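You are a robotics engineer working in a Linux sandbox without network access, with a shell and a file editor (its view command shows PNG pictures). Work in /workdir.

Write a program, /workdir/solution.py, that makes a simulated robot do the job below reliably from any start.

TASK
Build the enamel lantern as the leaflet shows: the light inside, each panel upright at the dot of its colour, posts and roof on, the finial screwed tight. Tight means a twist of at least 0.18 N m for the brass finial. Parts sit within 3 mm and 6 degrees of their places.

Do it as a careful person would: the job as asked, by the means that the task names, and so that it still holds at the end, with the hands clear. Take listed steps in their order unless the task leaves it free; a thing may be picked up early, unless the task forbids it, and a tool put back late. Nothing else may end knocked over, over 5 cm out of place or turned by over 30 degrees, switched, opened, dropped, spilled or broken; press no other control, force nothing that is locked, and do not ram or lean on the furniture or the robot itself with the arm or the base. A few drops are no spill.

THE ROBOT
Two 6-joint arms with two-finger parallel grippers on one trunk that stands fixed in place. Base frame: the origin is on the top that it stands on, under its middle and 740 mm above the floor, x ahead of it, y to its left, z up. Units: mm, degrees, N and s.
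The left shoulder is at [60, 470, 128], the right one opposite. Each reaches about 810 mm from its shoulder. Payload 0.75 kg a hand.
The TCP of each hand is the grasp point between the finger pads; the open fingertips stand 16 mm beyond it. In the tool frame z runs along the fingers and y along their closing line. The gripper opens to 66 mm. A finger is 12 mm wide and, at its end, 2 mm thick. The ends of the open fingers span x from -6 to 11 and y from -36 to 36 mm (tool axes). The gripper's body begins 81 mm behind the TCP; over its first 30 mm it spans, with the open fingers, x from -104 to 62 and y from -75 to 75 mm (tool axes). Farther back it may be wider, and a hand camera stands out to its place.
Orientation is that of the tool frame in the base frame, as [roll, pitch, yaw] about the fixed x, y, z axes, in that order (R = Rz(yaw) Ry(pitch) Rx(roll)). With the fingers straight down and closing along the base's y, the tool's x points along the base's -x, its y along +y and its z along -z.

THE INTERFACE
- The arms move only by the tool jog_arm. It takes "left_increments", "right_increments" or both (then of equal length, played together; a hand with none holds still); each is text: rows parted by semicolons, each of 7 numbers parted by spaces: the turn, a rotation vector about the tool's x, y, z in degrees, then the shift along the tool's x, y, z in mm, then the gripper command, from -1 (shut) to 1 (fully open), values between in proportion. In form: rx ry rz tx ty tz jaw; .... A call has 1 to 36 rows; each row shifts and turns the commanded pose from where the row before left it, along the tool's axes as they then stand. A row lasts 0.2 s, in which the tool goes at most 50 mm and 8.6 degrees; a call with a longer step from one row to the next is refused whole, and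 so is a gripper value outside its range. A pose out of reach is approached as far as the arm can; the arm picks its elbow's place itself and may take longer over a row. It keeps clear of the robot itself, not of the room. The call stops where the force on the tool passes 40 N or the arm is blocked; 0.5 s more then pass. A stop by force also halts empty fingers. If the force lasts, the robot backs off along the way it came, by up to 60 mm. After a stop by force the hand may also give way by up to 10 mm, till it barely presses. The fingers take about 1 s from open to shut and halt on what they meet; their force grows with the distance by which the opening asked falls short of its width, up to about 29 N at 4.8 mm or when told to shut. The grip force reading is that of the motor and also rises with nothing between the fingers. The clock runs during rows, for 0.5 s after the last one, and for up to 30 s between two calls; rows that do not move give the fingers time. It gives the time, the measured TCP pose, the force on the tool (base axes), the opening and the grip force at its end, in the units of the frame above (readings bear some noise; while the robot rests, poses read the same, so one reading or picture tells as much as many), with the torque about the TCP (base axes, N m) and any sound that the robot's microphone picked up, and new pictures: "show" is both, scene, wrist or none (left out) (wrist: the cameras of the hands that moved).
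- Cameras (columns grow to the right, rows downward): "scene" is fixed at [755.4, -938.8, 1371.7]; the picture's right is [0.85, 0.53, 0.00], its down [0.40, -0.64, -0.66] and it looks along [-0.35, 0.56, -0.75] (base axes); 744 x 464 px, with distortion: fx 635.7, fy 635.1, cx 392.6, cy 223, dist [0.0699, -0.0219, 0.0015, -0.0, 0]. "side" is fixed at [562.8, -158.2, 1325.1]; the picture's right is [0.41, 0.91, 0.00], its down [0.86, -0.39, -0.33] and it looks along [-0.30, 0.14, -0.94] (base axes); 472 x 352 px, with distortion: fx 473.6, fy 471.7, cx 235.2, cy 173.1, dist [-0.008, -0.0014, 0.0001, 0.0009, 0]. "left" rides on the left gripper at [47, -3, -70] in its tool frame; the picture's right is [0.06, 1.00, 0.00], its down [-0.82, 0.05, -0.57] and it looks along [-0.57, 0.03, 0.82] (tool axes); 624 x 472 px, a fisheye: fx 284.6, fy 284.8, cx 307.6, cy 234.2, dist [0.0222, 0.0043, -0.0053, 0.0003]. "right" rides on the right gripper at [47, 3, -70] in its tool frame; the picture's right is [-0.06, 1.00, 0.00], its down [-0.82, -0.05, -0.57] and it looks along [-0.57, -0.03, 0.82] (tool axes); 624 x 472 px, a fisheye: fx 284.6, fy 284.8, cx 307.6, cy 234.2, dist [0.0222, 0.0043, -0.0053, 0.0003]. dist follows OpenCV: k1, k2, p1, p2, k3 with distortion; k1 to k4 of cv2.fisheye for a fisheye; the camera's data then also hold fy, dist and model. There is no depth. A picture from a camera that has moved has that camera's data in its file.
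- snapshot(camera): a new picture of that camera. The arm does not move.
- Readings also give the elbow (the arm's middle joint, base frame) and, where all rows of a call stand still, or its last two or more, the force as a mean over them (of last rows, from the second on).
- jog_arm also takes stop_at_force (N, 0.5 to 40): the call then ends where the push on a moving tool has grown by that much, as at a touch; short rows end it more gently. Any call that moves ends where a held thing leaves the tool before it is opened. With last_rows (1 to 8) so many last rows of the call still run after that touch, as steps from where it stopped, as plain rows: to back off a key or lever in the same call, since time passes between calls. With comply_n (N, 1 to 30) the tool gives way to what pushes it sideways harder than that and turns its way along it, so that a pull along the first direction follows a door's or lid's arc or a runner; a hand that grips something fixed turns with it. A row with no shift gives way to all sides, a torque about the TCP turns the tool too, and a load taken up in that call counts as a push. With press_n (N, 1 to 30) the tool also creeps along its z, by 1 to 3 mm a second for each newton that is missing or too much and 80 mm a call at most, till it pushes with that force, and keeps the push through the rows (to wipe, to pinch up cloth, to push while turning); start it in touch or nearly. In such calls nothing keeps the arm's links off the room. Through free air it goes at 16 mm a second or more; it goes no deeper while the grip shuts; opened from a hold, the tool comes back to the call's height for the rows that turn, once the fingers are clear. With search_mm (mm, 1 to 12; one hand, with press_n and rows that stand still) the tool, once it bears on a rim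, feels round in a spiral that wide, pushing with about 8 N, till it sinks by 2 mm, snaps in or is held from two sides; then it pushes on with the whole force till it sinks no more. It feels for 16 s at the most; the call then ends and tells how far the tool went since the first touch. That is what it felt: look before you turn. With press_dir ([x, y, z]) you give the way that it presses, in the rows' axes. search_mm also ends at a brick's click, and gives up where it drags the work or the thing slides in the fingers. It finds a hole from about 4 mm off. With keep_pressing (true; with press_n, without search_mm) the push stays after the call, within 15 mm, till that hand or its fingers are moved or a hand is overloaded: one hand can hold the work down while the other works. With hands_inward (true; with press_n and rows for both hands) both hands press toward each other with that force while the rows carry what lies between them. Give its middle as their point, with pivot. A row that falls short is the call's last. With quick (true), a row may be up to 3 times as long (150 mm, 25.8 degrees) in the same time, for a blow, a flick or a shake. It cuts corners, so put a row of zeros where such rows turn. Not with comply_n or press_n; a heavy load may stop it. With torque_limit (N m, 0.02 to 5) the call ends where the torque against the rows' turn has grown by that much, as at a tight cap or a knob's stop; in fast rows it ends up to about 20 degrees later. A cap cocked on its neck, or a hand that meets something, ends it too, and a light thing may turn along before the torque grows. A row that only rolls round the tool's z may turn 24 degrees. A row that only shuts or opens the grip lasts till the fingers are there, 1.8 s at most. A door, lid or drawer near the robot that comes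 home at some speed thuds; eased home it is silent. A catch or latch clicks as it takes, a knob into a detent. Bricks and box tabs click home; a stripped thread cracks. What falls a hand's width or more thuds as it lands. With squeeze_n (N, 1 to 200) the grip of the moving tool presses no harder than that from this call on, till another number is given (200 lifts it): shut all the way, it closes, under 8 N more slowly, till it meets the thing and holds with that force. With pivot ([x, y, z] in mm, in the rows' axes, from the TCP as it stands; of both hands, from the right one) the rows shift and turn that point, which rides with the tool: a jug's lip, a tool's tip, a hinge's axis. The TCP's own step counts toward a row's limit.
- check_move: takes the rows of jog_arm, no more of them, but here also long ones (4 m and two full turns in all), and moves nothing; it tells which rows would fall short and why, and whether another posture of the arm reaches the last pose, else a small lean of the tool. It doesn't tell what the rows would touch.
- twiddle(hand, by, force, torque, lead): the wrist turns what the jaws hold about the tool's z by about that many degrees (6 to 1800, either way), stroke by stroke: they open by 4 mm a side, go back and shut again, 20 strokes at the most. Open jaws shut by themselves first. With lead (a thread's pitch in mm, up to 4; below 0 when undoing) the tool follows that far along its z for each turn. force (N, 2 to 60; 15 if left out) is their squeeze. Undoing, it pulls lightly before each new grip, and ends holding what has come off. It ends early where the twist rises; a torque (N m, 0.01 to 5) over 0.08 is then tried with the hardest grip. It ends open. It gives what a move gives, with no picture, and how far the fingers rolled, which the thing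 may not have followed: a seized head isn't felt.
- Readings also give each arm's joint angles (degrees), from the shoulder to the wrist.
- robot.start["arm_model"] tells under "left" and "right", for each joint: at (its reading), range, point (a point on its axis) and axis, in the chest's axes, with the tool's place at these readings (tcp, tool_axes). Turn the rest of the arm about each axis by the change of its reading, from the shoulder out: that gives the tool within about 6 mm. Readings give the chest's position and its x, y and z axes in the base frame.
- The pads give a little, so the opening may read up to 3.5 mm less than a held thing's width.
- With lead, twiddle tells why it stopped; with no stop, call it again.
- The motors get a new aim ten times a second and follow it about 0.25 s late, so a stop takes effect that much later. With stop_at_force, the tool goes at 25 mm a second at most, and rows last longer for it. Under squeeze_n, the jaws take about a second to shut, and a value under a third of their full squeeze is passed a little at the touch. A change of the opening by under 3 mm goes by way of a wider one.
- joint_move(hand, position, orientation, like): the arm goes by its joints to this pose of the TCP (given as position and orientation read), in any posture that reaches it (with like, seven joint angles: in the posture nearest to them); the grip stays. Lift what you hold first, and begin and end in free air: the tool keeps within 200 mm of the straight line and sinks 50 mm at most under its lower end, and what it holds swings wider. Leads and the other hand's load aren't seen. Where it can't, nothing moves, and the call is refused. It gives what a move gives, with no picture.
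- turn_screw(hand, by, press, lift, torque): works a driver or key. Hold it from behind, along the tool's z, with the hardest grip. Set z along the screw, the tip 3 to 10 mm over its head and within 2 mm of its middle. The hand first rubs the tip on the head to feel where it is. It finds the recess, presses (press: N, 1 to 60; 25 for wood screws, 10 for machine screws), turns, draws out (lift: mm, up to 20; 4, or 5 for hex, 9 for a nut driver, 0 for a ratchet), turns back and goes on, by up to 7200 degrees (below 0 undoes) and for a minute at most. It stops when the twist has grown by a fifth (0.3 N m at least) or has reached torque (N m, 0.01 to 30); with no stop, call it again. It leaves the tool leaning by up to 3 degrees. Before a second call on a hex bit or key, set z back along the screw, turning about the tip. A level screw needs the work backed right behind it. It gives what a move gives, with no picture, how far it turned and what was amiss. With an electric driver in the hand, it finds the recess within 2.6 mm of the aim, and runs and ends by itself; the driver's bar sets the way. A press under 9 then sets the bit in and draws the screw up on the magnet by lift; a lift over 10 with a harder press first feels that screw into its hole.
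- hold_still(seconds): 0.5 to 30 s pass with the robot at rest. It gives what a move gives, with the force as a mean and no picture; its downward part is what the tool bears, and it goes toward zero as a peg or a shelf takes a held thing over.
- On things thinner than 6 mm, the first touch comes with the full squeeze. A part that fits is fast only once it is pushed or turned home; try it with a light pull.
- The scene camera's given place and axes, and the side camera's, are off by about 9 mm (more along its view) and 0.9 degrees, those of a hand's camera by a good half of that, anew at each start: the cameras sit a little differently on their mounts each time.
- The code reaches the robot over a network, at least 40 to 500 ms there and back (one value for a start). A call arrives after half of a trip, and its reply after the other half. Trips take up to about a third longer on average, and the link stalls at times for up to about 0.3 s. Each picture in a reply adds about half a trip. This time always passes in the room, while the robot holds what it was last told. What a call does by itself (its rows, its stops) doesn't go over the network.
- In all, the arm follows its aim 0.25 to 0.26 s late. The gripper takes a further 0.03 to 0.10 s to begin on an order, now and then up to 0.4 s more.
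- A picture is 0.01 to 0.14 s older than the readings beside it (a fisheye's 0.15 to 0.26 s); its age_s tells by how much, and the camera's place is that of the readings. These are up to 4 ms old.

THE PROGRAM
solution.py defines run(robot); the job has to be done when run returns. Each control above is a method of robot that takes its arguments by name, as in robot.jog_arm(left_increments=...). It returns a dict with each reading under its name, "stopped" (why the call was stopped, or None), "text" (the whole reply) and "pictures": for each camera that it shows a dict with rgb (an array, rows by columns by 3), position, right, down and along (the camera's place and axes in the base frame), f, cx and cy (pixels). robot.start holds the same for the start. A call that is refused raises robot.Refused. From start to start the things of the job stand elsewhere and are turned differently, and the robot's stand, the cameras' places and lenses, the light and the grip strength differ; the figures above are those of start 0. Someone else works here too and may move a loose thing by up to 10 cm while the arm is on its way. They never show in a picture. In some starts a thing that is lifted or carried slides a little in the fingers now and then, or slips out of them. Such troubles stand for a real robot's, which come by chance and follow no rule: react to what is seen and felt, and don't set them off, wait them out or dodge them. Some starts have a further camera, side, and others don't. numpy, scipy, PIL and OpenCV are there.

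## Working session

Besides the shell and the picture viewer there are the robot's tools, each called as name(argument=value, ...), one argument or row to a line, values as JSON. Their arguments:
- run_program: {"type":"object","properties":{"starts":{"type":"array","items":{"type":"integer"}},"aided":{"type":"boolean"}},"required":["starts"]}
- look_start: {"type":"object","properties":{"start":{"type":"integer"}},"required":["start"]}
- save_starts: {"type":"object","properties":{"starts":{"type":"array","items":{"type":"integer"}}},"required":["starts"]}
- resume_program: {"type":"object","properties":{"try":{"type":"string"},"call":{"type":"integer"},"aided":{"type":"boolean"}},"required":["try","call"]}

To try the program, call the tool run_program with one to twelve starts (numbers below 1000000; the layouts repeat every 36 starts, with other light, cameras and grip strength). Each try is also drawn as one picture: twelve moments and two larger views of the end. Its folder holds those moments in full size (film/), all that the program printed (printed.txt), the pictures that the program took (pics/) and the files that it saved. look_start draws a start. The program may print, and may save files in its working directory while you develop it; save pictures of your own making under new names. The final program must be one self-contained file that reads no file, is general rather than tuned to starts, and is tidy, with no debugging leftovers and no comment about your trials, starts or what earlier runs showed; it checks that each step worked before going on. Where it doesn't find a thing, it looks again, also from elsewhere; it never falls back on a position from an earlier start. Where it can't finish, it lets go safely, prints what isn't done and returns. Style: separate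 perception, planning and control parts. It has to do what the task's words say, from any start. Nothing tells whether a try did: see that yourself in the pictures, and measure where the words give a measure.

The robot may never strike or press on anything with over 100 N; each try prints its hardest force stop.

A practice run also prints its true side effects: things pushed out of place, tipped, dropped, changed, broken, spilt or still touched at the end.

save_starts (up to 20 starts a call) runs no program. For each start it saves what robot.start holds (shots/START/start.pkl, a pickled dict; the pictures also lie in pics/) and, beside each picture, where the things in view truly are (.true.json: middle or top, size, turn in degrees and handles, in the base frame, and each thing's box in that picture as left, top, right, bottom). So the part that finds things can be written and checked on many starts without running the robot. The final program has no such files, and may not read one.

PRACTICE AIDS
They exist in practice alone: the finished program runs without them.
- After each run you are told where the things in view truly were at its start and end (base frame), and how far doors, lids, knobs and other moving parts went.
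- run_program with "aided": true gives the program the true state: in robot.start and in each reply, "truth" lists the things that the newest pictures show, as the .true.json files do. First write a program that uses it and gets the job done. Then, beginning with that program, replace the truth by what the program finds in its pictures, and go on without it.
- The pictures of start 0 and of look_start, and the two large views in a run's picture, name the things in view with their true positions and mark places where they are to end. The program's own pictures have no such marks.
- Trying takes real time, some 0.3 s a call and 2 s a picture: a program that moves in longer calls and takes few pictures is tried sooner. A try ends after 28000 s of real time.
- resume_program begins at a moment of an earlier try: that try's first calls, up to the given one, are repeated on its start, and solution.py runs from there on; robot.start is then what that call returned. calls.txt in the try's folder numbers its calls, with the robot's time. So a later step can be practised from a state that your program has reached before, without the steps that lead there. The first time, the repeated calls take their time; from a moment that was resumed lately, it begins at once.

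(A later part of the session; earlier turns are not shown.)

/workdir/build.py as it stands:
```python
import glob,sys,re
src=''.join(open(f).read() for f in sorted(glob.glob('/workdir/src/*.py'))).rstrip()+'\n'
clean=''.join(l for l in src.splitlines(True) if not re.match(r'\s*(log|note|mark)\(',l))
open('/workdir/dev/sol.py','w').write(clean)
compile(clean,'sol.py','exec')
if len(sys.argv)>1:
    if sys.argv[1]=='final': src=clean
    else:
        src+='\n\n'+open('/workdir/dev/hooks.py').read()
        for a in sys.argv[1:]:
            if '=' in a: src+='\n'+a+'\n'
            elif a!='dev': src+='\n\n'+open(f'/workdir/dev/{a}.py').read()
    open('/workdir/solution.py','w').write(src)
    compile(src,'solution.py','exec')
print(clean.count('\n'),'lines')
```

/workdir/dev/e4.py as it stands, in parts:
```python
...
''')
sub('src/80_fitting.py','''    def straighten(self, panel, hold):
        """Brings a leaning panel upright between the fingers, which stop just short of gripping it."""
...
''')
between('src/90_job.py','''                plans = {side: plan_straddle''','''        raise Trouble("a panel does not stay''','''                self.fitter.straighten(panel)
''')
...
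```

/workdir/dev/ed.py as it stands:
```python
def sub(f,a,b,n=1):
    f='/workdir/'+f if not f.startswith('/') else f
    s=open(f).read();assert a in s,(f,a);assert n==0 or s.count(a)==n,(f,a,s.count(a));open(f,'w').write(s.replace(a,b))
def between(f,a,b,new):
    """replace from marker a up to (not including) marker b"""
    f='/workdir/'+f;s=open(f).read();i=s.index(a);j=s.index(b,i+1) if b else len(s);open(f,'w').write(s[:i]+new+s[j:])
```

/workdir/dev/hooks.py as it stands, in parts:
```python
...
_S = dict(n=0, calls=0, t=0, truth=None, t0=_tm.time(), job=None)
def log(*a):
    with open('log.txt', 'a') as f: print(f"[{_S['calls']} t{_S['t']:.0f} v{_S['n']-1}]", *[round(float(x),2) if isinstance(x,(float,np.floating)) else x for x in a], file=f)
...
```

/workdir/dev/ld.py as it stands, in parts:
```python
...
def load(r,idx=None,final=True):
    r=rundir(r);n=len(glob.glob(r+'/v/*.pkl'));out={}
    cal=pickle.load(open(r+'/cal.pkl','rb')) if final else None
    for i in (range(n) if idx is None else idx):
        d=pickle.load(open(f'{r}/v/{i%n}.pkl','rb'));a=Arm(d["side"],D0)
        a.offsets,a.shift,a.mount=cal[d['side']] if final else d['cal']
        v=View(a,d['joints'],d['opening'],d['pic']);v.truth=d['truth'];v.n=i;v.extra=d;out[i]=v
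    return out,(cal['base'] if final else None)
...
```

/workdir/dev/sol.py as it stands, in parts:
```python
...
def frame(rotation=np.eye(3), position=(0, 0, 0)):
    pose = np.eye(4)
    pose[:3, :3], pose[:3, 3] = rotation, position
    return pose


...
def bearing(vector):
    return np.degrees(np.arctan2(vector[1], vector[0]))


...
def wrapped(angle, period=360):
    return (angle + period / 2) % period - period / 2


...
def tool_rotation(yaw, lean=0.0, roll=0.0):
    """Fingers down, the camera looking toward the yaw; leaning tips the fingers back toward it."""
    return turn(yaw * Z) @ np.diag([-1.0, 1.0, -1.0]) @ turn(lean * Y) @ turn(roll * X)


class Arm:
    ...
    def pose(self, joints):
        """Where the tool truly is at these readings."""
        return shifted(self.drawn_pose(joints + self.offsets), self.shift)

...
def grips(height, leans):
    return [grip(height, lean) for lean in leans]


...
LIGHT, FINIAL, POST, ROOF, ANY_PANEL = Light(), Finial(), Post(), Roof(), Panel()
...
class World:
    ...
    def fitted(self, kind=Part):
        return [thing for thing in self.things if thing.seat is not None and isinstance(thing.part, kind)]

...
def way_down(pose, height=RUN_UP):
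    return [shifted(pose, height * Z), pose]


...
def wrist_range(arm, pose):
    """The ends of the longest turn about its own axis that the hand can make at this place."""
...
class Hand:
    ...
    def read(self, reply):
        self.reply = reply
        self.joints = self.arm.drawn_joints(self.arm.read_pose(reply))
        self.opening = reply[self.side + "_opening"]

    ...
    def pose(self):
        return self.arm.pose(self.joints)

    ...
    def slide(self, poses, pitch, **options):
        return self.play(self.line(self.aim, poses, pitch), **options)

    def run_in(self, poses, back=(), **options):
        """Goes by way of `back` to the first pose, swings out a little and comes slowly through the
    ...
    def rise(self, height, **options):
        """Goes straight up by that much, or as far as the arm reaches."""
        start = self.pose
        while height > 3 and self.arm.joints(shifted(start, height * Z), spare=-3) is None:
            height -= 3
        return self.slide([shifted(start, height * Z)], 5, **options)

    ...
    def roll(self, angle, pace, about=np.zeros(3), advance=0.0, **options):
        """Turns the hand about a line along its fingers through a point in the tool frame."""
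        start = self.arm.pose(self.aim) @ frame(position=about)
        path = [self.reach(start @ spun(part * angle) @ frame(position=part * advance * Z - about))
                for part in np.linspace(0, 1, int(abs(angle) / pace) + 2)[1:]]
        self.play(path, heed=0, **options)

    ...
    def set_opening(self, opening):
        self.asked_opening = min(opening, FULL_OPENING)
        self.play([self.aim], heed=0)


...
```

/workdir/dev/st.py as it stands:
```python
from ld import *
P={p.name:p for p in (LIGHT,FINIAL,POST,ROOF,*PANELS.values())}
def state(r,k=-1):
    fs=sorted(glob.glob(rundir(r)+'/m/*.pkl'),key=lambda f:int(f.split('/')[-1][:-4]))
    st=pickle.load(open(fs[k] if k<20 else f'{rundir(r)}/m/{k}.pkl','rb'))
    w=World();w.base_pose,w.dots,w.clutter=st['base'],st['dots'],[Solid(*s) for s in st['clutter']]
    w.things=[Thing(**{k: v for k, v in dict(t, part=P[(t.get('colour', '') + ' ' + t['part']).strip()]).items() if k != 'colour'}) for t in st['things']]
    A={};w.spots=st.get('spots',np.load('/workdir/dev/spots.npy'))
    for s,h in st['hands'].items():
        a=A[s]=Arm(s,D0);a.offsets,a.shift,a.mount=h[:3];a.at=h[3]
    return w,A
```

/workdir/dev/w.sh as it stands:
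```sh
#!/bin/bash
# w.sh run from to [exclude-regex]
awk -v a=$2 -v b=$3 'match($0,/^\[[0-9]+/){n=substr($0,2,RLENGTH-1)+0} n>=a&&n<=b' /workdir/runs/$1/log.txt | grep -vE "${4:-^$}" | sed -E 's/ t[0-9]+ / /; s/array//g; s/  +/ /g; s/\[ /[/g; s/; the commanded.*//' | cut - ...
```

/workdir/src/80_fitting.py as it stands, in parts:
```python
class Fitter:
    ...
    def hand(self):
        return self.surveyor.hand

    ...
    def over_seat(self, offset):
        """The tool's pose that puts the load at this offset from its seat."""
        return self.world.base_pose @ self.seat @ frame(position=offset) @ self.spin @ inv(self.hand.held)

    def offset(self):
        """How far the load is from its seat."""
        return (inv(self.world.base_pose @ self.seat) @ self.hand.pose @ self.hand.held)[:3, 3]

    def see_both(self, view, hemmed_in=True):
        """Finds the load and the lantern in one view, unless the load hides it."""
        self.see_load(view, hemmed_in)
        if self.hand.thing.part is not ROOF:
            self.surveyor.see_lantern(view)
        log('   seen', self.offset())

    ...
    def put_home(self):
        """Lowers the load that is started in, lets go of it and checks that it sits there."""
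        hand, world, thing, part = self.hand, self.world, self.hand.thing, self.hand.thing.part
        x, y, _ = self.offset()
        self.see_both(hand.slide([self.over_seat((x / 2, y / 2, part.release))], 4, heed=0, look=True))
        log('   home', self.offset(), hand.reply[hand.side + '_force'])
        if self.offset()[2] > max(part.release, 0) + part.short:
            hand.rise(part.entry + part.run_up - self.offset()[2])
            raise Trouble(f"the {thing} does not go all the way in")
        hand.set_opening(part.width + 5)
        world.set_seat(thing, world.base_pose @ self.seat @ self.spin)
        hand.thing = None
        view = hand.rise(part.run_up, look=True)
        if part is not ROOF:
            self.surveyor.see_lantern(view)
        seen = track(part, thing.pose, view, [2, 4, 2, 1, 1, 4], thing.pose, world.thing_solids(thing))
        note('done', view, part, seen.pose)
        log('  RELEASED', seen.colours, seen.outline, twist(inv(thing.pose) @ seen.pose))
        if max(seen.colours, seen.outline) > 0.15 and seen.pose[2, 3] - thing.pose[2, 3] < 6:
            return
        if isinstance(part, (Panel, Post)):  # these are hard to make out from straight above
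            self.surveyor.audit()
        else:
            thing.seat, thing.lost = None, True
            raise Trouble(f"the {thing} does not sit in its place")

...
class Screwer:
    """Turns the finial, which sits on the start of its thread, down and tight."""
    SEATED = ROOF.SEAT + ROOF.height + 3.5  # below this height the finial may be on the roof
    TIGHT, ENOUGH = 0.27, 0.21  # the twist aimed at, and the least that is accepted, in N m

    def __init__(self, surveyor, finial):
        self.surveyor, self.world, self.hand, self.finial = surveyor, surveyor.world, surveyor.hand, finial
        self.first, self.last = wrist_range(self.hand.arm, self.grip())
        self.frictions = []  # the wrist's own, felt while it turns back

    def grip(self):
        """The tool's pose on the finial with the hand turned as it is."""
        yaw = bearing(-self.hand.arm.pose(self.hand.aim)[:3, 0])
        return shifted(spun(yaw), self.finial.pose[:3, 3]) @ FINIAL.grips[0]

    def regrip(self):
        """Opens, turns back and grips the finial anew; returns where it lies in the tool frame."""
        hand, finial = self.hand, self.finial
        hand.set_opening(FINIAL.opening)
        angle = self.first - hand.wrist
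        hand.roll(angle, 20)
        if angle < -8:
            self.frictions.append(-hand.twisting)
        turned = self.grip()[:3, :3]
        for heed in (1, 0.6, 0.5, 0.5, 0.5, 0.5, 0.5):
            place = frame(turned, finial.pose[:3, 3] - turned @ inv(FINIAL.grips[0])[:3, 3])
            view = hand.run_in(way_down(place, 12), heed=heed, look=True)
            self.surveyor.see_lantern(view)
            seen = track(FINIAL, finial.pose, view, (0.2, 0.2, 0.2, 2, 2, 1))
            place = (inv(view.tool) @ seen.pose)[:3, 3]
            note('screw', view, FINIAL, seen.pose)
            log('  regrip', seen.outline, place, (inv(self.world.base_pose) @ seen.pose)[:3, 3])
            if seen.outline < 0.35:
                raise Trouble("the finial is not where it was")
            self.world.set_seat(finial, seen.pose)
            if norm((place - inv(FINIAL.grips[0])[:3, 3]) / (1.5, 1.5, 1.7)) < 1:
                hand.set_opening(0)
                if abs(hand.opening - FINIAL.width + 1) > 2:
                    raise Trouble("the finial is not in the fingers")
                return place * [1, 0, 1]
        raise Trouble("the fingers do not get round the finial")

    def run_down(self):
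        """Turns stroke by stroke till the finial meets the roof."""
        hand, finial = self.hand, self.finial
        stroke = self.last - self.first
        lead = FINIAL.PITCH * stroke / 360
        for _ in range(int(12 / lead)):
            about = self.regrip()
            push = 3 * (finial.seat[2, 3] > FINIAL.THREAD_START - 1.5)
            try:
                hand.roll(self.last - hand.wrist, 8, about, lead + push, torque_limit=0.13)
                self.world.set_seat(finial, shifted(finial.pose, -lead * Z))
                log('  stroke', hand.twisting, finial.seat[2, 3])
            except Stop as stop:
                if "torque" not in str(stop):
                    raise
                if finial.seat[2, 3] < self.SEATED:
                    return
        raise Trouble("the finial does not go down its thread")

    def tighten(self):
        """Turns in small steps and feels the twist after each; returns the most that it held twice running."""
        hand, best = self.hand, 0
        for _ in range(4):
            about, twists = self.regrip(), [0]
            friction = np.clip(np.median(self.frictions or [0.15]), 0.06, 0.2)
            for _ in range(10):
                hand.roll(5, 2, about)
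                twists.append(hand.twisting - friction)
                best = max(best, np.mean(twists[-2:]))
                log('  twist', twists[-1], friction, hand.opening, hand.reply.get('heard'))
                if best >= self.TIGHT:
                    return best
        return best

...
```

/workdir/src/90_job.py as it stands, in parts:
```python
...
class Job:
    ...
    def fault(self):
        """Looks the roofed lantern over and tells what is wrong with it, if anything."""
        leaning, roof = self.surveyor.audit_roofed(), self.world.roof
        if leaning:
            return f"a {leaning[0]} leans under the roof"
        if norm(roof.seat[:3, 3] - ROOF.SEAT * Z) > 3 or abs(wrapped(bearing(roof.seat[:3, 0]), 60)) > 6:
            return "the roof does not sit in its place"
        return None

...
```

```bash
cd /workdir/dev; cat > t72.py <<'EOF'
from st import *
import re
for d in sorted(glob.glob('/workdir/runs/031*')+glob.glob('/workdir/runs/029*')):
    r=d.split('/')[-1];L=open(d+'/log.txt').read().splitlines();on=False;out=[]
    for l in L:
        m=re.match(r'\[(\d+) t(\d+) v(-?\d+)\] +(\S+) ?(.*)',l)
        if not m: continue
        c,t,v,k,rest=m.groups()
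        if k=='pick' and rest.startswith('roof'): on=True;v0=int(v)
        if on and k=='RELEASED':
            on=False;by=None
            for i in list(range(v0-1,int(v)+2)):
                D=pickle.load(open(f'{d}/v/{i}.pkl','rb'));T=D['truth'];T=T['things'] if isinstance(T,dict) else T
                g=lambda n:next((t for t in T if n in t['name']),None)
                if g('base'): by=g('base')['yaw']
                try: n=pickle.load(open(f'{d}/v/{i}.note','rb'));e=[bearing(p[:3,0]) for nm,p in n if nm=='roof']
                except Exception: e=[]
                if g('roof') and by is not None: out.append(f"{wrapped(g('roof')['yaw']-by,60):.0f}"+(f"({wrapped(e[0]-g('roof')['yaw']+0,60):.1f})" if e else ''))
    print(r,*out)
EOF
python3 t72.py
```

```text
029_start36
029_start39
029_start43 -11 -11(0.6) -10(-0.2) -1(0.9) 0(0.4) 3(0.3) 1(0.8) 1
029_start52 -4 -4(1.5) -10(6.6) -4(5.9) -5(5.6) -5(6.3) -5(4.5) -2(3.4) -2(1.0) 0(1.1) 0(1.5) 0(1.6) 0(1.5) 0
029_start57
029_start58
031_start64 -5 -5(-0.6) -5(-1.3) 1(-0.6) 0(-0.4) 1(-1.2) 0(-0.7) 0(-0.7) 0(-0.5)
031_start68 -9 -9(1.0) -5(0.2) 1(0.1) 0(-0.0) 0(0.2) 0(0.3) 0(0.4) 0(0.9) 0(0.9) 0(1.1)
031_start71 28 28(-1.0) 28(-1.1) 0(-0.1) 1(-0.6) 1(-0.8) 1(-0.8) 1(-0.7) 1(-0.2)
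031_start73 -4 -4(1.0) -4(1.0) 0(0.7) 0(1.1) 1(0.2) 0(1.2) 0(1.1) 0(0.9)
031_start74 7 7(0.4) 7(0.0) 1(0.2) 1(0.3) 1(0.3) 1(0.3) 1(0.0)
031_start75 27 27(0.2) 27(0.3) 1(-0.2) 1(-0.3) 1(-0.1) 1(-0.1) 1(0.6) 1(0.1) 1(0.2) 26 26(0.7) 27(-0.2) 1(-0.2) 0(0.6) 1(-0.1) 1(0.0) 1(-0.6)
031_start77 0 0(0.5) 0(0.4) -1(0.4) 0(0.3) -5(0.5) -5(0.8) -5(0.8)
031_start82
031_start88 -4 -4(1.4) -4(1.3) 0(1.2) 0(1.3) 1(0.6) 0(0.9) 0(1.0) 0(1.0) -4 -4(1.8) -3(1.0) 1(0.5) 0(1.3) 0(1.4) 1(1.1) 0(1.6) 0(1.5) -4 -4(1.1) -4(1.4) 6(0.9) 0(1.3) 0(1.3) 0(1.1) 0(1.0)
031_start91 -13 -13(0.1) -13(-0.3) 0(-0.3) 0(-0.6) 0(-0.3) 0(-0.3) -6(0.1) -5(-0.7) -5(-0.8)
031_start93 -1 -1(-0.6) -2(-0.2) -6(-0.1) 1(-0.8) 0(-0.5) 0(-0.5) 0(-0.7) -1 -1(-0.7) -1(-0.8) 0(-0.3) 0(-0.1) 0(-0.7) 0(0.2) 0(-0.5) 0(-0.4) 0(-0.4)
031_start94 -5 -5(-0.1) -5(0.3) 0(-0.5) 0(-0.3) 0(-0.2) 0(-0.0) 0(-0.2) 0(-0.3)
```

```bash
cd /workdir; for r in runs/031_start* runs/029_start*; do echo -n "${r##*/} "; awk '/pick light/{on=1; printf "P %s/%s ", $6,$7} on&&/ held /{printf "%s ", $7} /RELEASED/{if(on){printf "R %s/%s", $5,$6}; on=0} END{print ""}' $r/log.txt; done; echo; for p in panel post roof finial; do grep -h "pick.*$p" runs/031*/log.txt | sed -E 's/.*(panel|post|roof|finial) ([-0-9.]+) ([-0-9.]+) .*/\3 \2/' | sort -n | head -4 | tr '\n' ';'; echo $p; done
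```

```text
031_start64 P 0.38/0.42 0.28 1.02 0.95 1.0 1.13 R 0.68/0.9
031_start68 P 0.82/1.16 0.95 0.83 0.94 0.87 1.1 R 0.68/0.81
031_start71 P 0.85/1.17 1.1 1.05 1.06 1.19 R 0.63/0.77
031_start73 P 0.69/1.05 1.02 0.88 0.93 0.87 0.84 1.15 R 0.59/0.76
031_start74 P 0.79/1.15 0.97 0.84 0.92 0.99 R 0.64/0.86
031_start75 P 0.69/0.3 0.11 0.21 0.24 1.01 1.14 0.98 1.02 1.1 P 0.85/1.18 1.01 1.05 1.04 1.23 R 0.58/0.77
031_start77 P 0.09/-0.12 P 0.95/0.85 0.74 0.74 0.79 0.8 0.78 0.76 0.77 0.78 0.77 0.78 0.75 0.76 0.81 0.77 0.81 0.79 0.82 0.81 0.79 0.83 0.79 1.01 R 0.68/0.84
031_start82 P 0.79/1.16 0.97 1.02 1.08 1.07 1.08 1.19 R 0.68/0.86
031_start88 P 0.3/0.48 0.47 0.97 1.04 1.03 1.06 1.11 R 0.73/0.72
031_start91 P 0.21/-0.03 P 0.83/1.18 1.01 1.0 1.0 0.93 0.94 1.12 R 0.66/0.87
031_start93 P 0.84/1.2 0.91 0.85 0.94 0.9 0.98 R 0.57/0.75
031_start94 P 0.8/1.22 0.93 1.12 1.05 1.05 1.06 R 0.77/0.83
029_start36 P 0.88/1.24 0.89 1.02 1.05 1.01 1.12 R 0.7/0.85
029_start39 P 0.74/1.14 0.94 0.96 0.95 0.97 0.96 0.93 0.91 0.95 0.93 0.96 0.96 0.97 0.97 0.95 0.94 0.94 0.89 0.92 0.9 0.83 0.94 0.96 0.91 0.83 R 0.39/0.16
029_start43 P 0.76/1.16 P 0.51/0.92 0.8 0.87 0.8 1.1 R 0.64/0.7
029_start52 P 0.23/0.56 P 0.24/0.52 P 0.25/0.57 0.57 0.99 1.07 1.09 1.05 1.08 1.15 R 0.74/0.86
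029_start57 P 0.81/1.1 0.99 0.95 0.94 0.93 1.05 R 0.68/0.72
029_start58 P 0.77/1.21 0.93 1.03 0.97 1.03 1.0 1.08 0.98 0.82 R 0.68/0.69

0.53 0.24;0.6 0.31;0.63 0.45;0.64 0.79;panel
0.4 0.8;0.53 0.81;0.58 0.75;0.58 0.8;post
0.74 1.45;0.93 1.54;0.93 1.61;0.94 1.61;roof
0.62 0.63;0.62 0.64;0.65 0.63;0.69 0.7;finial
```

```bash
cd /workdir; cat > dev/e5.py <<'EOF'
from ed import *
sub('src/80_fitting.py','''    def offset(self):
        """How far the load is from its seat."""
        return (inv(self.world.base_pose @ self.seat) @ self.hand.pose @ self.hand.held)[:3, 3]
''','''    def placement(self):
        """The load's pose in the frame of its seat."""
        return inv(self.world.base_pose @ self.seat) @ self.hand.pose @ self.hand.held

    def offset(self):
        return self.placement()[:3, 3]
''')
sub('src/80_fitting.py','''        x, y, _ = self.offset()
        self.see_both(hand.slide([self.over_seat((x / 2, y / 2, part.release))], 4, heed=0, look=True))
        log('   home', self.offset(), hand.reply[hand.side + '_force'])
''','''        x, y, _ = self.offset() / 2
        for heights in ([part.release], *[[3, 3, part.release]] * 2):
            self.see_both(hand.slide([self.over_seat((x, y, z)) for z in heights], 4, heed=0, look=True))
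            log('   home', self.offset(), hand.reply[hand.side + '_force'], bearing((inv(self.spin) @ self.placement())[:3, 0]))
            if part is not ROOF or abs(bearing((inv(self.spin) @ self.placement())[:3, 0])) < 2.2:
                break  # else the roof has turned between the pads
''')
sub('src/90_job.py','60)) > 6:','60)) > 5:')
EOF
cd dev; python3 e5.py; cat > x6.py <<'EOF'
def resumed(job):
    finial, = job.world.fitted(Finial); hand = job.surveyor.hand
    S = Screwer(job.surveyor, finial)
    def yaw():
        T = _S['truth']; T = T['things'] if isinstance(T, dict) else T
        return [t['yaw'] for t in T if 'finial' in t['name'] or 'base' in t['name']]
    for x, z in [(2.5, 20), (5, 20), (7.5, 20), (1, 20), (3.5, 23), (3.5, 17.8), (3.5, 26)]:
        FINIAL.grips[0] = frame(tool_rotation(0), (x, 0, z))
        try: about = S.regrip()
        except Trouble as e: log('X', x, z, e); continue
        T, O = [], []
        for k in range(14):
            hand.roll(5, 2, about); T.append(round(100 * hand.twisting)); O.append(hand.opening)
        log('X', x, z, about, yaw(), np.round(S.frictions[-1:], 2), '\n  ', T, '\n  ', O)
    FINIAL.grips[0] = frame(tool_rotation(0), (3.5, 0, 20))
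    for lim in (0.16, 0.2, 0.24):
        about = S.regrip(); w = hand.wrist
        try: hand.roll(70, 2, about, torque_limit=lim); log('X lim', lim, 'no stop', hand.twisting)
        except Stop as e: log('X lim', lim, 'stop after', hand.wrist - w, hand.twisting)
    for tq in (0.2, 0.25, 0.3):
        about = S.regrip()
        r = hand.robot.twiddle(hand=hand.side, by=60, force=60, torque=tq, lead=1.25)
        hand.read(r); hand.aim, hand.slack = hand.joints, np.zeros(6)
        log('X twiddle', tq, yaw(), r['text'].split('\n')[0][:300], [l for l in r['text'].split('\n') if ':' not in l[:24]])
    S.regrip(); hand.set_opening(50); hand.rise(40)
EOF
cd ..; python3 build.py dev x6 "RESUME='031_start74:400'"
```

```text
2478 lines
```

resume_program(
  try="031_start74",
  call=400,
  aided=true,
)

```text
start 74: the program ran to its end; ended at 1602 s after 53 calls; force stops 0; side effects: none; picture: runs/032_start74/film.png
truly, at the start (base frame, mm): lantern base middle [244.0, 22.0, 94.0], turned 83.0 degrees; blue crane panel middle [200.0, -280.0, 67.0], turned 90.0 degrees; teal pine panel middle [125.0, -190.0, 67.0], turned 90.0 degrees; yellow blossom panel middle [50.0, -280.0, 67.0], turned 90.0 degrees; blue crane panel middle [50.0, -190.0, 67.0], turned 90.0 degrees; teal pine panel middle [200.0, -190.0, 67.0], turned 90.0 degrees; yellow blossom panel middle [125.0, -280.0, 67.0], turned 90.0 degrees; red lantern post middle [95.0, 195.0, 63.0], turned 90.0 degrees; red lantern post middle [95.0, 255.0, 63.0], turned 90.0 degrees; red lantern post middle [95.0, 315.0, 63.0], turned 90.0 degrees; red lantern post middle [40.0, 195.0, 63.0], turned 90.0 degrees; red lantern post middle [40.0, 255.0, 63.0], turned 90.0 degrees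; red lantern post middle [40.0, 315.0, 63.0], turned 90.0 degrees; cream ring light middle [274.0, -264.0, 29.0], turned -89.0 degrees; green lantern roof middle [220.0, 255.0, 34.0], turned 90.0 degrees; brass finial middle [281.0, -159.0, 30.0], turned 138.0 degrees
truly, at the end (base frame, mm): lantern base middle [245.0, 21.0, 94.0], turned 80.0 degrees; blue crane panel middle [225.0, 74.0, 75.0], turned 20.0 degrees; teal pine panel middle [189.0, 31.0, 75.0], turned -100.0 degrees; yellow blossom panel middle [209.0, -23.0, 75.0], turned 140.0 degrees; blue crane panel middle [264.0, -33.0, 75.0], turned 20.0 degrees; teal pine panel middle [301.0, 12.0, 75.0], turned 80.0 degrees; yellow blossom panel middle [281.0, 66.0, 75.0], turned 141.0 degrees; red lantern post middle [295.0, -22.0, 82.0], turned -39.0 degrees; red lantern post middle [183.0, -2.0, 82.0], turned -158.0 degrees; red lantern post middle [194.0, 63.0, 82.0], turned 141.0 degrees; red lantern post middle [234.0, -44.0, 83.0], turned -112.0 degrees; red lantern post middle [307.0, 44.0, 83.0], turned -145.0 degrees; red lantern post middle [257.0, 86.0, 82.0], turned -68.0 degrees; cream ring light middle [245.0, 21.0, 37.0], turned -128.0 degrees; green lantern roof middle [246.0, 20.0, 151.0], turned -100.0 degrees; brass finial middle [245.0, 21.0, 194.0], turned -105.0 degrees
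```

```bash
cd /workdir; grep -vE '  roof|  base' runs/032_start74/log.txt | cut -c1-250
```

```text
[401 t1506 v1] LEANS {110: 0, 170: 1, 230: 0, 290: -1, 350: -1, 50: 1}
[403 t1512 v2]   regrip 0.67 [ 0.37 -0.58 21.93] [ -0.93   0.13 176.85]
[404 t1517 v3]   regrip 0.7 [ 2.82  0.35 20.91] [ -0.91   0.18 176.77]
[419 t1540 v3] X 2.5 20 [ 2.82  0.   20.91] [82.0, -102.0] [0.09] 
   [20, 22, 22, 24, 23, 21, 19, 18, 11, 19, 24, 28, 23, 22] 
   [26.0, 25.8, 25.8, 25.8, 25.9, 26.1, 26.1, 26.1, 26.2, 25.5, 25.8, 26.1, 26.3, 26.3]
[422 t1547 v4]   regrip 0.71 [ 5.45 -0.36 19.23] [ -0.92   0.18 176.64]
[437 t1570 v4] X 5 20 [ 5.45 -0.   19.23] [81.0, -103.0] [0.06] 
   [20, 17, 22, 22, 23, 16, 15, 18, 16, 18, 40, 32, 26, 21] 
   [26.1, 25.7, 25.7, 25.9, 26.4, 26.3, 26.4, 26.3, 26.2, 25.5, 25.7, 26.2, 26.0, 26.0]
[440 t1578 v5]   regrip 0.71 [ 6.02  0.66 20.81] [ -0.88   0.36 176.67]
[441 t1583 v6]   regrip 0.7 [ 7.4  -0.25 20.41] [ -0.96   0.35 176.63]
[453 t1602 v6] STOPPED stopped in row 3 (left hand): the held thing left the tool; the commanded pose is now the measured one
[453 t1602 v6] TROUBLE the left arm stopped in row 3 (left hand): the held thing left the tool; the commanded pose is now the measured one
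[453 t1602 v6] END real 1053 cpu 2
```

```bash
cd /workdir; cat > dev/x6.py <<'EOF'
def resumed(job):
    finial, = job.world.fitted(Finial); hand = job.surveyor.hand
    S = Screwer(job.surveyor, finial)
    def yaw():
        T = _S['truth']; T = T['things'] if isinstance(T, dict) else T
        return [t['yaw'] for t in T if 'finial' in t['name'] or 'base' in t['name']]
    FINIAL.grips[0] = frame(tool_rotation(0), (3.5, 0, 20))
    for tq in (0.2, 0.25, 0.3):
        about = S.regrip()
        r = hand.robot.twiddle(hand=hand.side, by=60, force=60, torque=tq, lead=1.25)
        hand.read(r); hand.aim, hand.slack = hand.joints, np.zeros(6)
        log('X twiddle', tq, yaw(), {k: v for k, v in r.items() if not k.startswith('left') and k not in ('text', 'truth', 'pictures')})
    for lim in (0.16, 0.2, 0.24):
        about = S.regrip(); w = hand.wrist
        try: hand.roll(70, 2, about, torque_limit=lim); log('X lim', lim, 'no stop', hand.twisting)
        except Stop as e: log('X lim', lim, 'stop after', hand.wrist - w, hand.twisting, str(e)[:80])
    for x, z in [(4.5, 20), (4.5, 23), (4.5, 17.8), (4, 26), (5.5, 20)]:
        FINIAL.grips[0] = frame(tool_rotation(0), (x, 0, z))
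        T, O = [], []
        try:
            about = S.regrip()
            for k in range(16):
                hand.roll(4, 2, about); T.append(round(100 * hand.twisting)); O.append(hand.opening)
        except Trouble as e: log('X', x, z, e)
        log('X', x, z, about, yaw(), np.round(S.frictions[-1:], 2), '\n  ', T, '\n  ', O)
    S.regrip(); hand.set_opening(50); hand.rise(40)
EOF
python3 build.py dev x6 "RESUME='031_start74:400'"
```

```text
2478 lines
```

resume_program(
  try="031_start74",
  call=400,
  aided=true,
)

```text
start 74: the program ran to its end; ended at 1997 s after 142 calls; force stops 0; side effects: none; picture: runs/033_start74/film.png
truly, at the start (base frame, mm): lantern base middle [244.0, 22.0, 94.0], turned 83.0 degrees; blue crane panel middle [200.0, -280.0, 67.0], turned 90.0 degrees; teal pine panel middle [125.0, -190.0, 67.0], turned 90.0 degrees; yellow blossom panel middle [50.0, -280.0, 67.0], turned 90.0 degrees; blue crane panel middle [50.0, -190.0, 67.0], turned 90.0 degrees; teal pine panel middle [200.0, -190.0, 67.0], turned 90.0 degrees; yellow blossom panel middle [125.0, -280.0, 67.0], turned 90.0 degrees; red lantern post middle [95.0, 195.0, 63.0], turned 90.0 degrees; red lantern post middle [95.0, 255.0, 63.0], turned 90.0 degrees; red lantern post middle [95.0, 315.0, 63.0], turned 90.0 degrees; red lantern post middle [40.0, 195.0, 63.0], turned 90.0 degrees; red lantern post middle [40.0, 255.0, 63.0], turned 90.0 degrees; red lantern post middle [40.0, 315.0, 63.0], turned 90.0 degrees; cream ring light middle [274.0, -264.0, 29.0], turned -89.0 degrees; green lantern roof middle [220.0, 255.0, 34.0], turned 90.0 degrees; brass finial middle [281.0, -159.0, 30.0], turned 138.0 degrees
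truly, at the end (base frame, mm): lantern base middle [247.0, 18.0, 94.0], turned 85.0 degrees; yellow blossom panel middle [214.0, -29.0, 75.0], turned 145.0 degrees; blue crane panel middle [270.0, -34.0, 75.0], turned 25.0 degrees; teal pine panel middle [303.0, 12.0, 75.0], turned 85.0 degrees; red lantern post middle [300.0, -20.0, 82.0], turned -34.0 degrees; red lantern post middle [187.0, -9.0, 82.0], turned -154.0 degrees; red lantern post middle [240.0, -48.0, 83.0], turned -108.0 degrees; red lantern post middle [307.0, 46.0, 83.0], turned -140.0 degrees; green lantern roof middle [247.0, 18.0, 151.0], turned -96.0 degrees; brass finial middle [247.0, 18.0, 194.0], turned -105.0 degrees; post peg board middle [160.0, 255.0, 13.0], turned 90.0 degrees; panel rack board middle [165.0, -235.0, 12.0], turned 90.0 degrees
```

```bash
cd /workdir; grep -vE '  roof|  base|regrip|LEANS' runs/033_start74/log.txt | cut -c1-300; grep twiddle runs/033_start74/replies.txt | sed -E 's/left_position.*left_elbow//' | cut -c1-400
```

```text
[406 t1574 v3] STOPPED the grip shut on nothing
[406 t1574 v3] X twiddle 0.2 [84.0, -99.0] {'stopped': 'the grip shut on nothing', 't': 1573.9, 'right_position': [297.4, -433.7, 256.4], 'right_orientation': [178.6, 0.8, -120.7], 'right_force': [0.9, 0.6, 0.1], 'right_mean force': [-0.03, 0.15, -0.2], 'right_ft_torque': [0.03, -0.02, -0.01], 'righ
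[412 t1660 v5] X twiddle 0.25 [86.0, -97.0] {'stopped': None, 't': 1659.9, 'right_position': [297.4, -433.7, 256.4], 'right_orientation': [178.6, 0.8, -120.7], 'right_force': [0.2, 0.5, -0.2], 'right_mean force': [-0.15, -0.01, 0.05], 'right_ft_torque': [0.01, -0.04, 0.02], 'right_opening': 46.4, 'r
[418 t1737 v7] STOPPED the force on the tool changed by as much as was asked; the commanded pose is now the measured one
[418 t1737 v7] X twiddle 0.3 [86.0, -97.0] {'stopped': 'the force on the tool changed by as much as was asked; the commanded pose is now the measured one', 't': 1737.4, 'right_position': [297.4, -433.7, 256.4], 'right_orientation': [178.6, 0.8, -120.7], 'right_force': [0.4, 0.4, 0.7], 'right_ft_torq
[425 t1769 v10] X lim 0.16 no stop 0.16
[430 t1782 v11] STOPPED stopped in row 6 (left hand): the torque grew by the amount asked; the commanded pose is now the measured one
[430 t1782 v11] X lim 0.2 stop after 10.05 -0.31 the left arm stopped in row 6 (left hand): the torque grew by the amount asked; 
[435 t1803 v12] X lim 0.24 no stop 0.17
[455 t1837 v13] X 4.5 20 [ 3.9   0.   20.22] [86.0, -99.0] [0.08] 
   [17, 22, 18, 24, 26, 24, 22, 16, 18, 15, 12, 17, 22, 29, 30, 22] 
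   [26.0, 25.6, 25.6, 26.0, 26.0, 26.3, 26.3, 26.4, 26.3, 25.9, 25.7, 25.6, 25.7, 26.0, 26.3, 26.4]
[475 t1871 v14] X 4.5 23 [ 4.14 -0.   23.35] [86.0, -101.0] [0.03] 
   [19, 19, 30, 20, 24, 23, 23, 20, 19, 20, 16, 24, 25, 29, 28, 23] 
   [25.9, 25.8, 25.8, 25.8, 26.3, 26.3, 26.3, 26.4, 26.4, 26.3, 26.3, 25.9, 25.9, 25.8, 26.2, 26.3]
[495 t1905 v15] STOPPED stopped in row 1 (left hand): the held thing left the tool; the commanded pose is now the measured one
[495 t1905 v15] X 4.5 17.8 the left arm stopped in row 1 (left hand): the held thing left the tool; the commanded pose is now the measured one
[495 t1905 v15] X 4.5 17.8 [ 4.43  0.   17.43] [85.0, -103.0] [0.06] 
   [10, 4, 27, 42, 37, 36, 33, 31, 13, 27, 14, 22, 26, 4, 0] 
   [26.0, 25.2, 25.0, 25.2, 25.7, 25.8, 26.0, 26.1, 25.6, 25.3, 25.2, 25.1, 25.1, 24.1, 5.8]
[516 t1944 v17] X 4 26 [ 4.31  0.   25.48] [85.0, -104.0] [0.32] 
   [23, 22, 14, 25, 16, 18, 20, 22, 22, 21, 15, 13, 14, 22, 21, 29] 
   [26.1, 26.1, 26.3, 26.3, 26.3, 26.3, 26.1, 26.1, 26.2, 26.3, 26.1, 26.0, 26.0, 25.9, 25.9, 26.0]
[535 t1978 v18] STOPPED stopped in row 3 (left hand): the held thing left the tool; the commanded pose is now the measured one
[535 t1978 v18] X 5.5 20 the left arm stopped in row 3 (left hand): the held thing left the tool; the commanded pose is now the measured one
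[535 t1978 v18] X 5.5 20 [ 4.99 -0.   19.55] [85.0, -105.0] [0.1] 
   [20, 19, 18, 20, 20, 24, 27, 25, 17, 22, 7, 14, 21, 12] 
   [26.3, 26.2, 25.7, 25.6, 25.7, 26.0, 26.5, 26.6, 26.5, 25.7, 25.3, 25.0, 24.6, 24.3]
[542 t1996 v20] END real 706 cpu 4
406 twiddle 31.5 {'hand': 'left', 'by': 60, 'force': 60, 'torque': 0.2, 'lead': 1.25} t: 1573.9 | : [114.8, 297.9, 375.4] | right_position: [297.4, -433.7, 256.4] | right_orientation: [178.6, 0.8, -120.7] | right_force: [0.9, 0.6, 0.1] | right_mean force: [-0.03, 0.15, -0.2] | right_ft_torque: [0.03, -0.02, -0.01] | right_opening: 46.4 | right_grasp_force: 0.1 | right_joint angles: [7.4, -21.9, 0.
412 twiddle 50.1 {'hand': 'left', 'by': 60, 'force': 60, 'torque': 0.25, 'lead': 1.25} t: 1659.9 | : [125.8, 297.5, 368.0] | right_position: [297.4, -433.7, 256.4] | right_orientation: [178.6, 0.8, -120.7] | right_force: [0.2, 0.5, -0.2] | right_mean force: [-0.15, -0.01, 0.05] | right_ft_torque: [0.01, -0.04, 0.02] | right_opening: 46.4 | right_grasp_force: 0.1 | right_joint angles: [7.4, -21.9, 
418 twiddle 54.9 {'hand': 'left', 'by': 60, 'force': 60, 'torque': 0.3, 'lead': 1.25} t: 1737.4 | : [128.2, 290.6, 371.4] | right_position: [297.4, -433.7, 256.4] | right_orientation: [178.6, 0.8, -120.7] | right_force: [0.4, 0.4, 0.7] | right_ft_torque: [0.01, -0.01, 0.0] | right_opening: 46.4 | right_grasp_force: 0.0 | right_joint angles: [7.4, -21.9, 0.0, 106.6, 1.5, 95.8, -51.8] | right_elbow:
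```

```bash
cd /workdir; cat > dev/x6.py <<'EOF'
def resumed(job):
    finial, = job.world.fitted(Finial); hand = job.surveyor.hand
    S = Screwer(job.surveyor, finial)
    def yaw():
        T = _S['truth']; T = T['things'] if isinstance(T, dict) else T
        return [t['yaw'] for t in T if 'finial' in t['name'] or 'base' in t['name']], [t['centre'][:2] for t in T if 'finial' in t['name']]
    def trial(tag, angle, pace, lim, about):
        w = hand.wrist
        try: hand.roll(angle, pace, about, torque_limit=lim); log('X', tag, pace, lim, 'no stop', hand.twisting, hand.opening, yaw() if _S['truth'] else '')
        except Stop as e: log('X', tag, pace, lim, 'STOP after', hand.wrist - w, hand.twisting, hand.opening, str(e)[44:70], yaw() if _S['truth'] else '')
    for pace, lim in [(2, .02), (8, .02), (8, .05), (20, .05), (20, .1), (20, .16)]:
        hand.roll(S.first - hand.wrist, 20)
        trial('air', 50, pace, lim, np.zeros(3))
    for z in (20, 18.5):
        FINIAL.grips[0] = frame(tool_rotation(0), (2.5, 0, z))
        for pace, lim in [(2, .16), (2, .2), (8, .2), (8, .26), (17, .2), (17, .26), (17, .32)]:
            try: about = S.regrip()
            except Trouble as e: log('X', e); continue
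            trial(f'z{z}', 66, pace, lim, about)
    S.regrip(); log('X', yaw()); hand.set_opening(50); hand.rise(40)
EOF
python3 build.py dev x6 "RESUME='031_start74:400'"
```

```text
2478 lines
```

resume_program(
  try="031_start74",
  call=400,
  aided=true,
)

```text
start 74: the program ran to its end; ended at 1772 s after 96 calls; force stops 0; side effects: none; picture: runs/034_start74/film.png
truly, at the start (base frame, mm): lantern base middle [244.0, 22.0, 94.0], turned 83.0 degrees; blue crane panel middle [200.0, -280.0, 67.0], turned 90.0 degrees; teal pine panel middle [125.0, -190.0, 67.0], turned 90.0 degrees; yellow blossom panel middle [50.0, -280.0, 67.0], turned 90.0 degrees; blue crane panel middle [50.0, -190.0, 67.0], turned 90.0 degrees; teal pine panel middle [200.0, -190.0, 67.0], turned 90.0 degrees; yellow blossom panel middle [125.0, -280.0, 67.0], turned 90.0 degrees; red lantern post middle [95.0, 195.0, 63.0], turned 90.0 degrees; red lantern post middle [95.0, 255.0, 63.0], turned 90.0 degrees; red lantern post middle [95.0, 315.0, 63.0], turned 90.0 degrees; red lantern post middle [40.0, 195.0, 63.0], turned 90.0 degrees; red lantern post middle [40.0, 255.0, 63.0], turned 90.0 degrees; red lantern post middle [40.0, 315.0, 63.0], turned 90.0 degrees; cream ring light middle [274.0, -264.0, 29.0], turned -89.0 degrees; green lantern roof middle [220.0, 255.0, 34.0], turned 90.0 degrees; brass finial middle [281.0, -159.0, 30.0], turned 138.0 degrees
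truly, at the end (base frame, mm): lantern base middle [242.0, 22.0, 94.0], turned 81.0 degrees; yellow blossom panel middle [207.0, -23.0, 75.0], turned 141.0 degrees; blue crane panel middle [262.0, -31.0, 75.0], turned 21.0 degrees; teal pine panel middle [299.0, 13.0, 75.0], turned 81.0 degrees; red lantern post middle [293.0, -20.0, 82.0], turned -38.0 degrees; red lantern post middle [181.0, -2.0, 82.0], turned -157.0 degrees; red lantern post middle [232.0, -43.0, 83.0], turned -112.0 degrees; red lantern post middle [304.0, 45.0, 83.0], turned -144.0 degrees; green lantern roof middle [243.0, 21.0, 151.0], turned -100.0 degrees; brass finial middle [242.0, 22.0, 194.0], turned -106.0 degrees; post peg board middle [160.0, 255.0, 13.0], turned 90.0 degrees; panel rack board middle [165.0, -235.0, 12.0], turned 90.0 degrees
```

```bash
cd /workdir; grep -E ' X |EXC|TROUB' runs/034_start74/log.txt | cut -c1-300
```

```text
[402 t1516 v1] X air 2 0.02 no stop 0.07 46.3 ([82.0, -101.0], [[243.0, 21.0]])
[404 t1521 v1] X air 8 0.02 no stop 0.08 46.3 ([82.0, -101.0], [[243.0, 21.0]])
[406 t1526 v1] X air 8 0.05 no stop 0.07 46.3 ([82.0, -101.0], [[243.0, 21.0]])
[408 t1529 v1] X air 20 0.05 no stop 0.1 46.3 ([82.0, -101.0], [[243.0, 21.0]])
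[410 t1533 v1] X air 20 0.1 no stop 0.07 46.3 ([82.0, -101.0], [[243.0, 21.0]])
[412 t1536 v1] X air 20 0.16 no stop 0.09 46.3 ([82.0, -101.0], [[243.0, 21.0]])
[418 t1561 v3] X z20 2 0.16 STOP after 57.06 -0.23 26.0 the torque grew by the amo ([82.0, -102.0], [[243.0, 21.0]])
[424 t1586 v5] X z20 2 0.2 STOP after 59.37 -0.1 26.0 the torque grew by the amo ([82.0, -102.0], [[243.0, 21.0]])
[430 t1602 v7] X z20 8 0.2 STOP after 16.26 -0.12 25.0 he torque grew by the amou ([82.0, -102.0], [[243.0, 22.0]])
[436 t1619 v9] X z20 8 0.26 no stop 0.21 26.4 ([82.0, -103.0], [[243.0, 21.0]])
[441 t1631 v10] X z20 17 0.2 no stop 0.26 26.5 ([82.0, -103.0], [[243.0, 21.0]])
[447 t1648 v12] X z20 17 0.26 no stop 0.29 26.3 ([81.0, -103.0], [[243.0, 22.0]])
[453 t1664 v14] X z20 17 0.32 no stop 0.26 26.8 ([81.0, -103.0], [[243.0, 22.0]])
[458 t1677 v15] X z18.5 2 0.16 STOP after 16.04 -0.31 25.2 the torque grew by the amo ([81.0, -103.0], [[243.0, 22.0]])
[464 t1694 v17] X z18.5 2 0.2 STOP after 16.41 -0.21 25.2 the torque grew by the amo ([81.0, -103.0], [[243.0, 22.0]])
[470 t1710 v19] X z18.5 8 0.2 STOP after 17.03 -0.15 25.3 he torque grew by the amou ([81.0, -103.0], [[243.0, 22.0]])
[475 t1722 v20] X z18.5 8 0.26 no stop 0.34 24.9 ([81.0, -105.0], [[242.0, 22.0]])
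[480 t1734 v21] X z18.5 17 0.2 no stop 0.29 26.0 ([81.0, -105.0], [[242.0, 22.0]])
[485 t1746 v22] X z18.5 17 0.26 no stop 0.27 25.9 ([81.0, -105.0], [[242.0, 22.0]])
[490 t1758 v23] X z18.5 17 0.32 no stop 0.28 26.3 ([81.0, -106.0], [[242.0, 22.0]])
[494 t1768 v24] X ([81.0, -106.0], [[242.0, 22.0]])
```

```bash
cd /workdir; cat > dev/e6.py <<'EOF'
from ed import *
f='src/80_fitting.py'
sub(f,'''    TIGHT, ENOUGH = 0.27, 0.21  # the twist aimed at, and the least that is accepted, in N m
''','''    TIGHT, ENOUGH = 0.27, 0.2  # the twist aimed at, and the least that is accepted, in N m
    # Where its foot is held in the tool frame, and how far off it may be.  A deep grip slips later.
    SHALLOW, DEEP = ((2.5, 0, 20), (1.5, 1.5, 1.7)), ((2.5, 0, 18.6), (1.7, 1.8, 1.2))
''')
between(f,'''    def grip(self):''','''        hand, finial = self.hand, self.finial
        hand.set_opening(FINIAL.opening)''','''    def grip(self, foot):
        """The tool's pose that has the finial's foot at this point, with the hand turned as it is."""
        rotation = tool_rotation(bearing(-self.hand.arm.pose(self.hand.aim)[:3, 0]))
        return frame(rotation, self.finial.pose[:3, 3] - rotation @ foot)

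    def regrip(self, foot, leeway):
        """Opens, turns back and grips the finial anew; returns where it lies in the tool frame."""
''')
sub(f,'wrist_range(self.hand.arm, self.grip())','wrist_range(self.hand.arm, self.grip(self.SHALLOW[0]))')
sub(f,'''        turned = self.grip()[:3, :3]
        for heed in (1, 0.6, 0.5, 0.5, 0.5, 0.5, 0.5):
            place = frame(turned, finial.pose[:3, 3] - turned @ inv(FINIAL.grips[0])[:3, 3])
            view = hand.run_in(way_down(place, 12), heed=heed, look=True)
''','''        turned = self.grip(foot)[:3, :3]
        for heed in (1, 0.6, 0.5, 0.5, 0.5, 0.5, 0.5):
            view = hand.run_in(way_down(frame(turned, finial.pose[:3, 3] - turned @ foot), 12), heed=heed, look=True)
''')
sub(f,'norm((place - inv(FINIAL.grips[0])[:3, 3]) / (1.5, 1.5, 1.7)) < 1','norm((place - foot) / leeway) < 1')
sub(f,'''            about = self.regrip()
''','''            about = self.regrip(*self.SHALLOW)
''')
sub(f,'''        for _ in range(4):
            about, twists = self.regrip(), [0]
            friction = np.clip(np.median(self.frictions or [0.15]), 0.06, 0.2)
''','''        for grip_place in (self.SHALLOW, self.DEEP, self.DEEP, self.DEEP):
            about, twists = self.regrip(*grip_place), [0]
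            friction = np.clip(np.median(self.frictions or [0.15]), 0.07, 0.2)
''')
EOF
cd dev; python3 e6.py; cd ..; python3 build.py dev "RESUME='031_start74:400'"; python3 dev/undefined.py | tail -3
```

```text
2479 lines
attrs not defined: {'rounding': 142, '_replace': 1161, 'Refused': 1722, 'jog_arm': 1721}
never used: []
long lines: [712, 1601, 1925, 2400, 2466]
```

resume_program(
  try="031_start74",
  call=400,
  aided=true,
)

```text
start 74: the program ran to its end; ended at 1590 s after 28 calls; force stops 0; side effects: none; picture: runs/035_start74/film.png
truly, at the start (base frame, mm): lantern base middle [244.0, 22.0, 94.0], turned 83.0 degrees; blue crane panel middle [200.0, -280.0, 67.0], turned 90.0 degrees; teal pine panel middle [125.0, -190.0, 67.0], turned 90.0 degrees; yellow blossom panel middle [50.0, -280.0, 67.0], turned 90.0 degrees; blue crane panel middle [50.0, -190.0, 67.0], turned 90.0 degrees; teal pine panel middle [200.0, -190.0, 67.0], turned 90.0 degrees; yellow blossom panel middle [125.0, -280.0, 67.0], turned 90.0 degrees; red lantern post middle [95.0, 195.0, 63.0], turned 90.0 degrees; red lantern post middle [95.0, 255.0, 63.0], turned 90.0 degrees; red lantern post middle [95.0, 315.0, 63.0], turned 90.0 degrees; red lantern post middle [40.0, 195.0, 63.0], turned 90.0 degrees; red lantern post middle [40.0, 255.0, 63.0], turned 90.0 degrees; red lantern post middle [40.0, 315.0, 63.0], turned 90.0 degrees; cream ring light middle [274.0, -264.0, 29.0], turned -89.0 degrees; green lantern roof middle [220.0, 255.0, 34.0], turned 90.0 degrees; brass finial middle [281.0, -159.0, 30.0], turned 138.0 degrees
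truly, at the end (base frame, mm): lantern base middle [242.0, 22.0, 94.0], turned 80.0 degrees; blue crane panel middle [261.0, -31.0, 75.0], turned 20.0 degrees; teal pine panel middle [298.0, 13.0, 75.0], turned 80.0 degrees; yellow blossom panel middle [278.0, 67.0, 75.0], turned 141.0 degrees; red lantern post middle [292.0, -20.0, 82.0], turned -39.0 degrees; red lantern post middle [180.0, -1.0, 82.0], turned -158.0 degrees; red lantern post middle [231.0, -43.0, 83.0], turned -112.0 degrees; red lantern post middle [304.0, 45.0, 83.0], turned -145.0 degrees; red lantern post middle [254.0, 87.0, 82.0], turned -68.0 degrees; cream ring light middle [242.0, 22.0, 37.0], turned -128.0 degrees; green lantern roof middle [243.0, 22.0, 151.0], turned -100.0 degrees; brass finial middle [242.0, 22.0, 194.0], turned -103.0 degrees; post peg board middle [160.0, 255.0, 13.0], turned 90.0 degrees; panel rack board middle [165.0, -235.0, 12.0], turned 90.0 degrees
```

```bash
cd /workdir; dev/w.sh 035_start74 0 999 '  roof |  base|LEANS' 200
```

```text
[400 v1] MARK
[403 v3] find lantern [-0.16 0.67 -0.13 -1.45 0.5 0.27]
[408 v5] regrip 0.72 [2.96 -0.81 19.64] [-0.23 0.28 176.96]
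[410 v5] STOPPED stopped in row 3 (left hand): the torque grew by the amount asked
[413 v6] regrip 0.68 [1.52 -0.69 19.12] [-0.29 0.35 176.81]
[415 v6] twist 0.11 0.08 26.1 None
[416 v6] twist 0.11 0.08 25.9 None
[417 v6] twist 0.28 0.08 25.3 None
[418 v6] twist 0.33 0.08 25.4 None
[420 v6] MARK
[427 v12] roofed [-0.21 -0.65 -0.17 0. -0.8 -0.14] 6 [-0.41 0.15 179.95 0.7 -0.17 -0.38] -0.05
[427 v12] twist 0.31
[428 v12] END real 99 cpu 3
```

```bash
cd /workdir; sed -i 's/SEATED = ROOF.SEAT + ROOF.height + 3.5 /SEATED = ROOF.SEAT + ROOF.height + 5.5 /' src/80_fitting.py; grep -n 'SEATED =' src/80_fitting.py; python3 build.py dev; cd dev; time python3 t52.py 5 19 2>&1 | tail -5 | cut -c1-200; cat sm.py | head -40
```

```text
209:    SEATED = ROOF.SEAT + ROOF.height + 5.5  # below this height the finial may be on the roof
2479 lines
       ~~~^^^^^^^^^^^^^^^^^^^^^^^^^^^^^^^^^^^^^^^^^^^^^^^^^^^^^
  File "/workdir/dev/t52.py", line 22, in <genexpr>
    if all(plan_straddle(a,w,p)[1] is None for a in A.values()): out.append('NOSTRADDLE')
           ^^^^^^^^^^^^^
NameError: name 'plan_straddle' is not defined
import sys,re,glob
def nums(s): return [float(x) for x in re.findall(r'-?\d+\.?\d*',s)]
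for r in sys.argv[1:]:
  for d in sorted(glob.glob('/workdir/runs/'+r)):
    print('==',d.split('/')[-1]);cur='';shares=[]
    def flush():
        global cur,shares
        if cur: print(cur+(f' b{min(s for s,_ in shares):.2f}/{min(u for _,u in shares):.0f}' if shares else ''))
        cur='';shares=[]
    for l in open(d+'/log.txt'):
        m=re.match(r'\[(\d+) t(\d+) v(-?\d+)\] +(\S+) ?(.*)',l)
        if not m: continue
        c,t,v,k,rest=m.groups()
        if k=='MARK': flush()
        elif k=='pick': cur+=f'{c} v{v} {rest.split()[0][:4]} '+'/'.join(f'{x:.2f}'[1:] if 0<=x<1 else f'{x:.1f}' for x in nums(rest)[:2])
        elif k=='insert': cur+=' '+[w for w in rest.split() if w in('left','right')][0][0].upper()+f'{nums(rest)[-1]:.0f}'
        elif k=='seen': n=nums(rest);cur+=f' ({n[0]:.1f},{n[1]:.1f})'
        elif k=='tried': cur+=f' T{nums(rest)[2]:.0f}'
        elif k=='home': cur+=f' H{nums(rest)[2]:.1f}'
        elif k=='RELEASED': cur+=' R'+'/'.join(f'{x:.2f}' for x in nums(rest)[:2])
        elif k=='wider': cur+=' w'
        elif k in('base','roof'): shares.append(nums(rest)[:2])
        elif k=='leans': cur+=f' [{c} v{v} leans '+' '.join(f'{float(b):.0f}' for a,b,s in re.findall(r'\((\d+), (-?[\d.]+), (-?[\d.]+)\)',rest))+']'
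        elif k=='MISHAP': cur+=f' !!{c} v{v} {rest}';flush()
        elif k in('STOPPED','EXC','staging','END','twist'): cur+=f' <{k} {rest[:40].strip()}>'
    flush()
real	0m7.592s
user	0m7.588s
sys	0m0.119s
```

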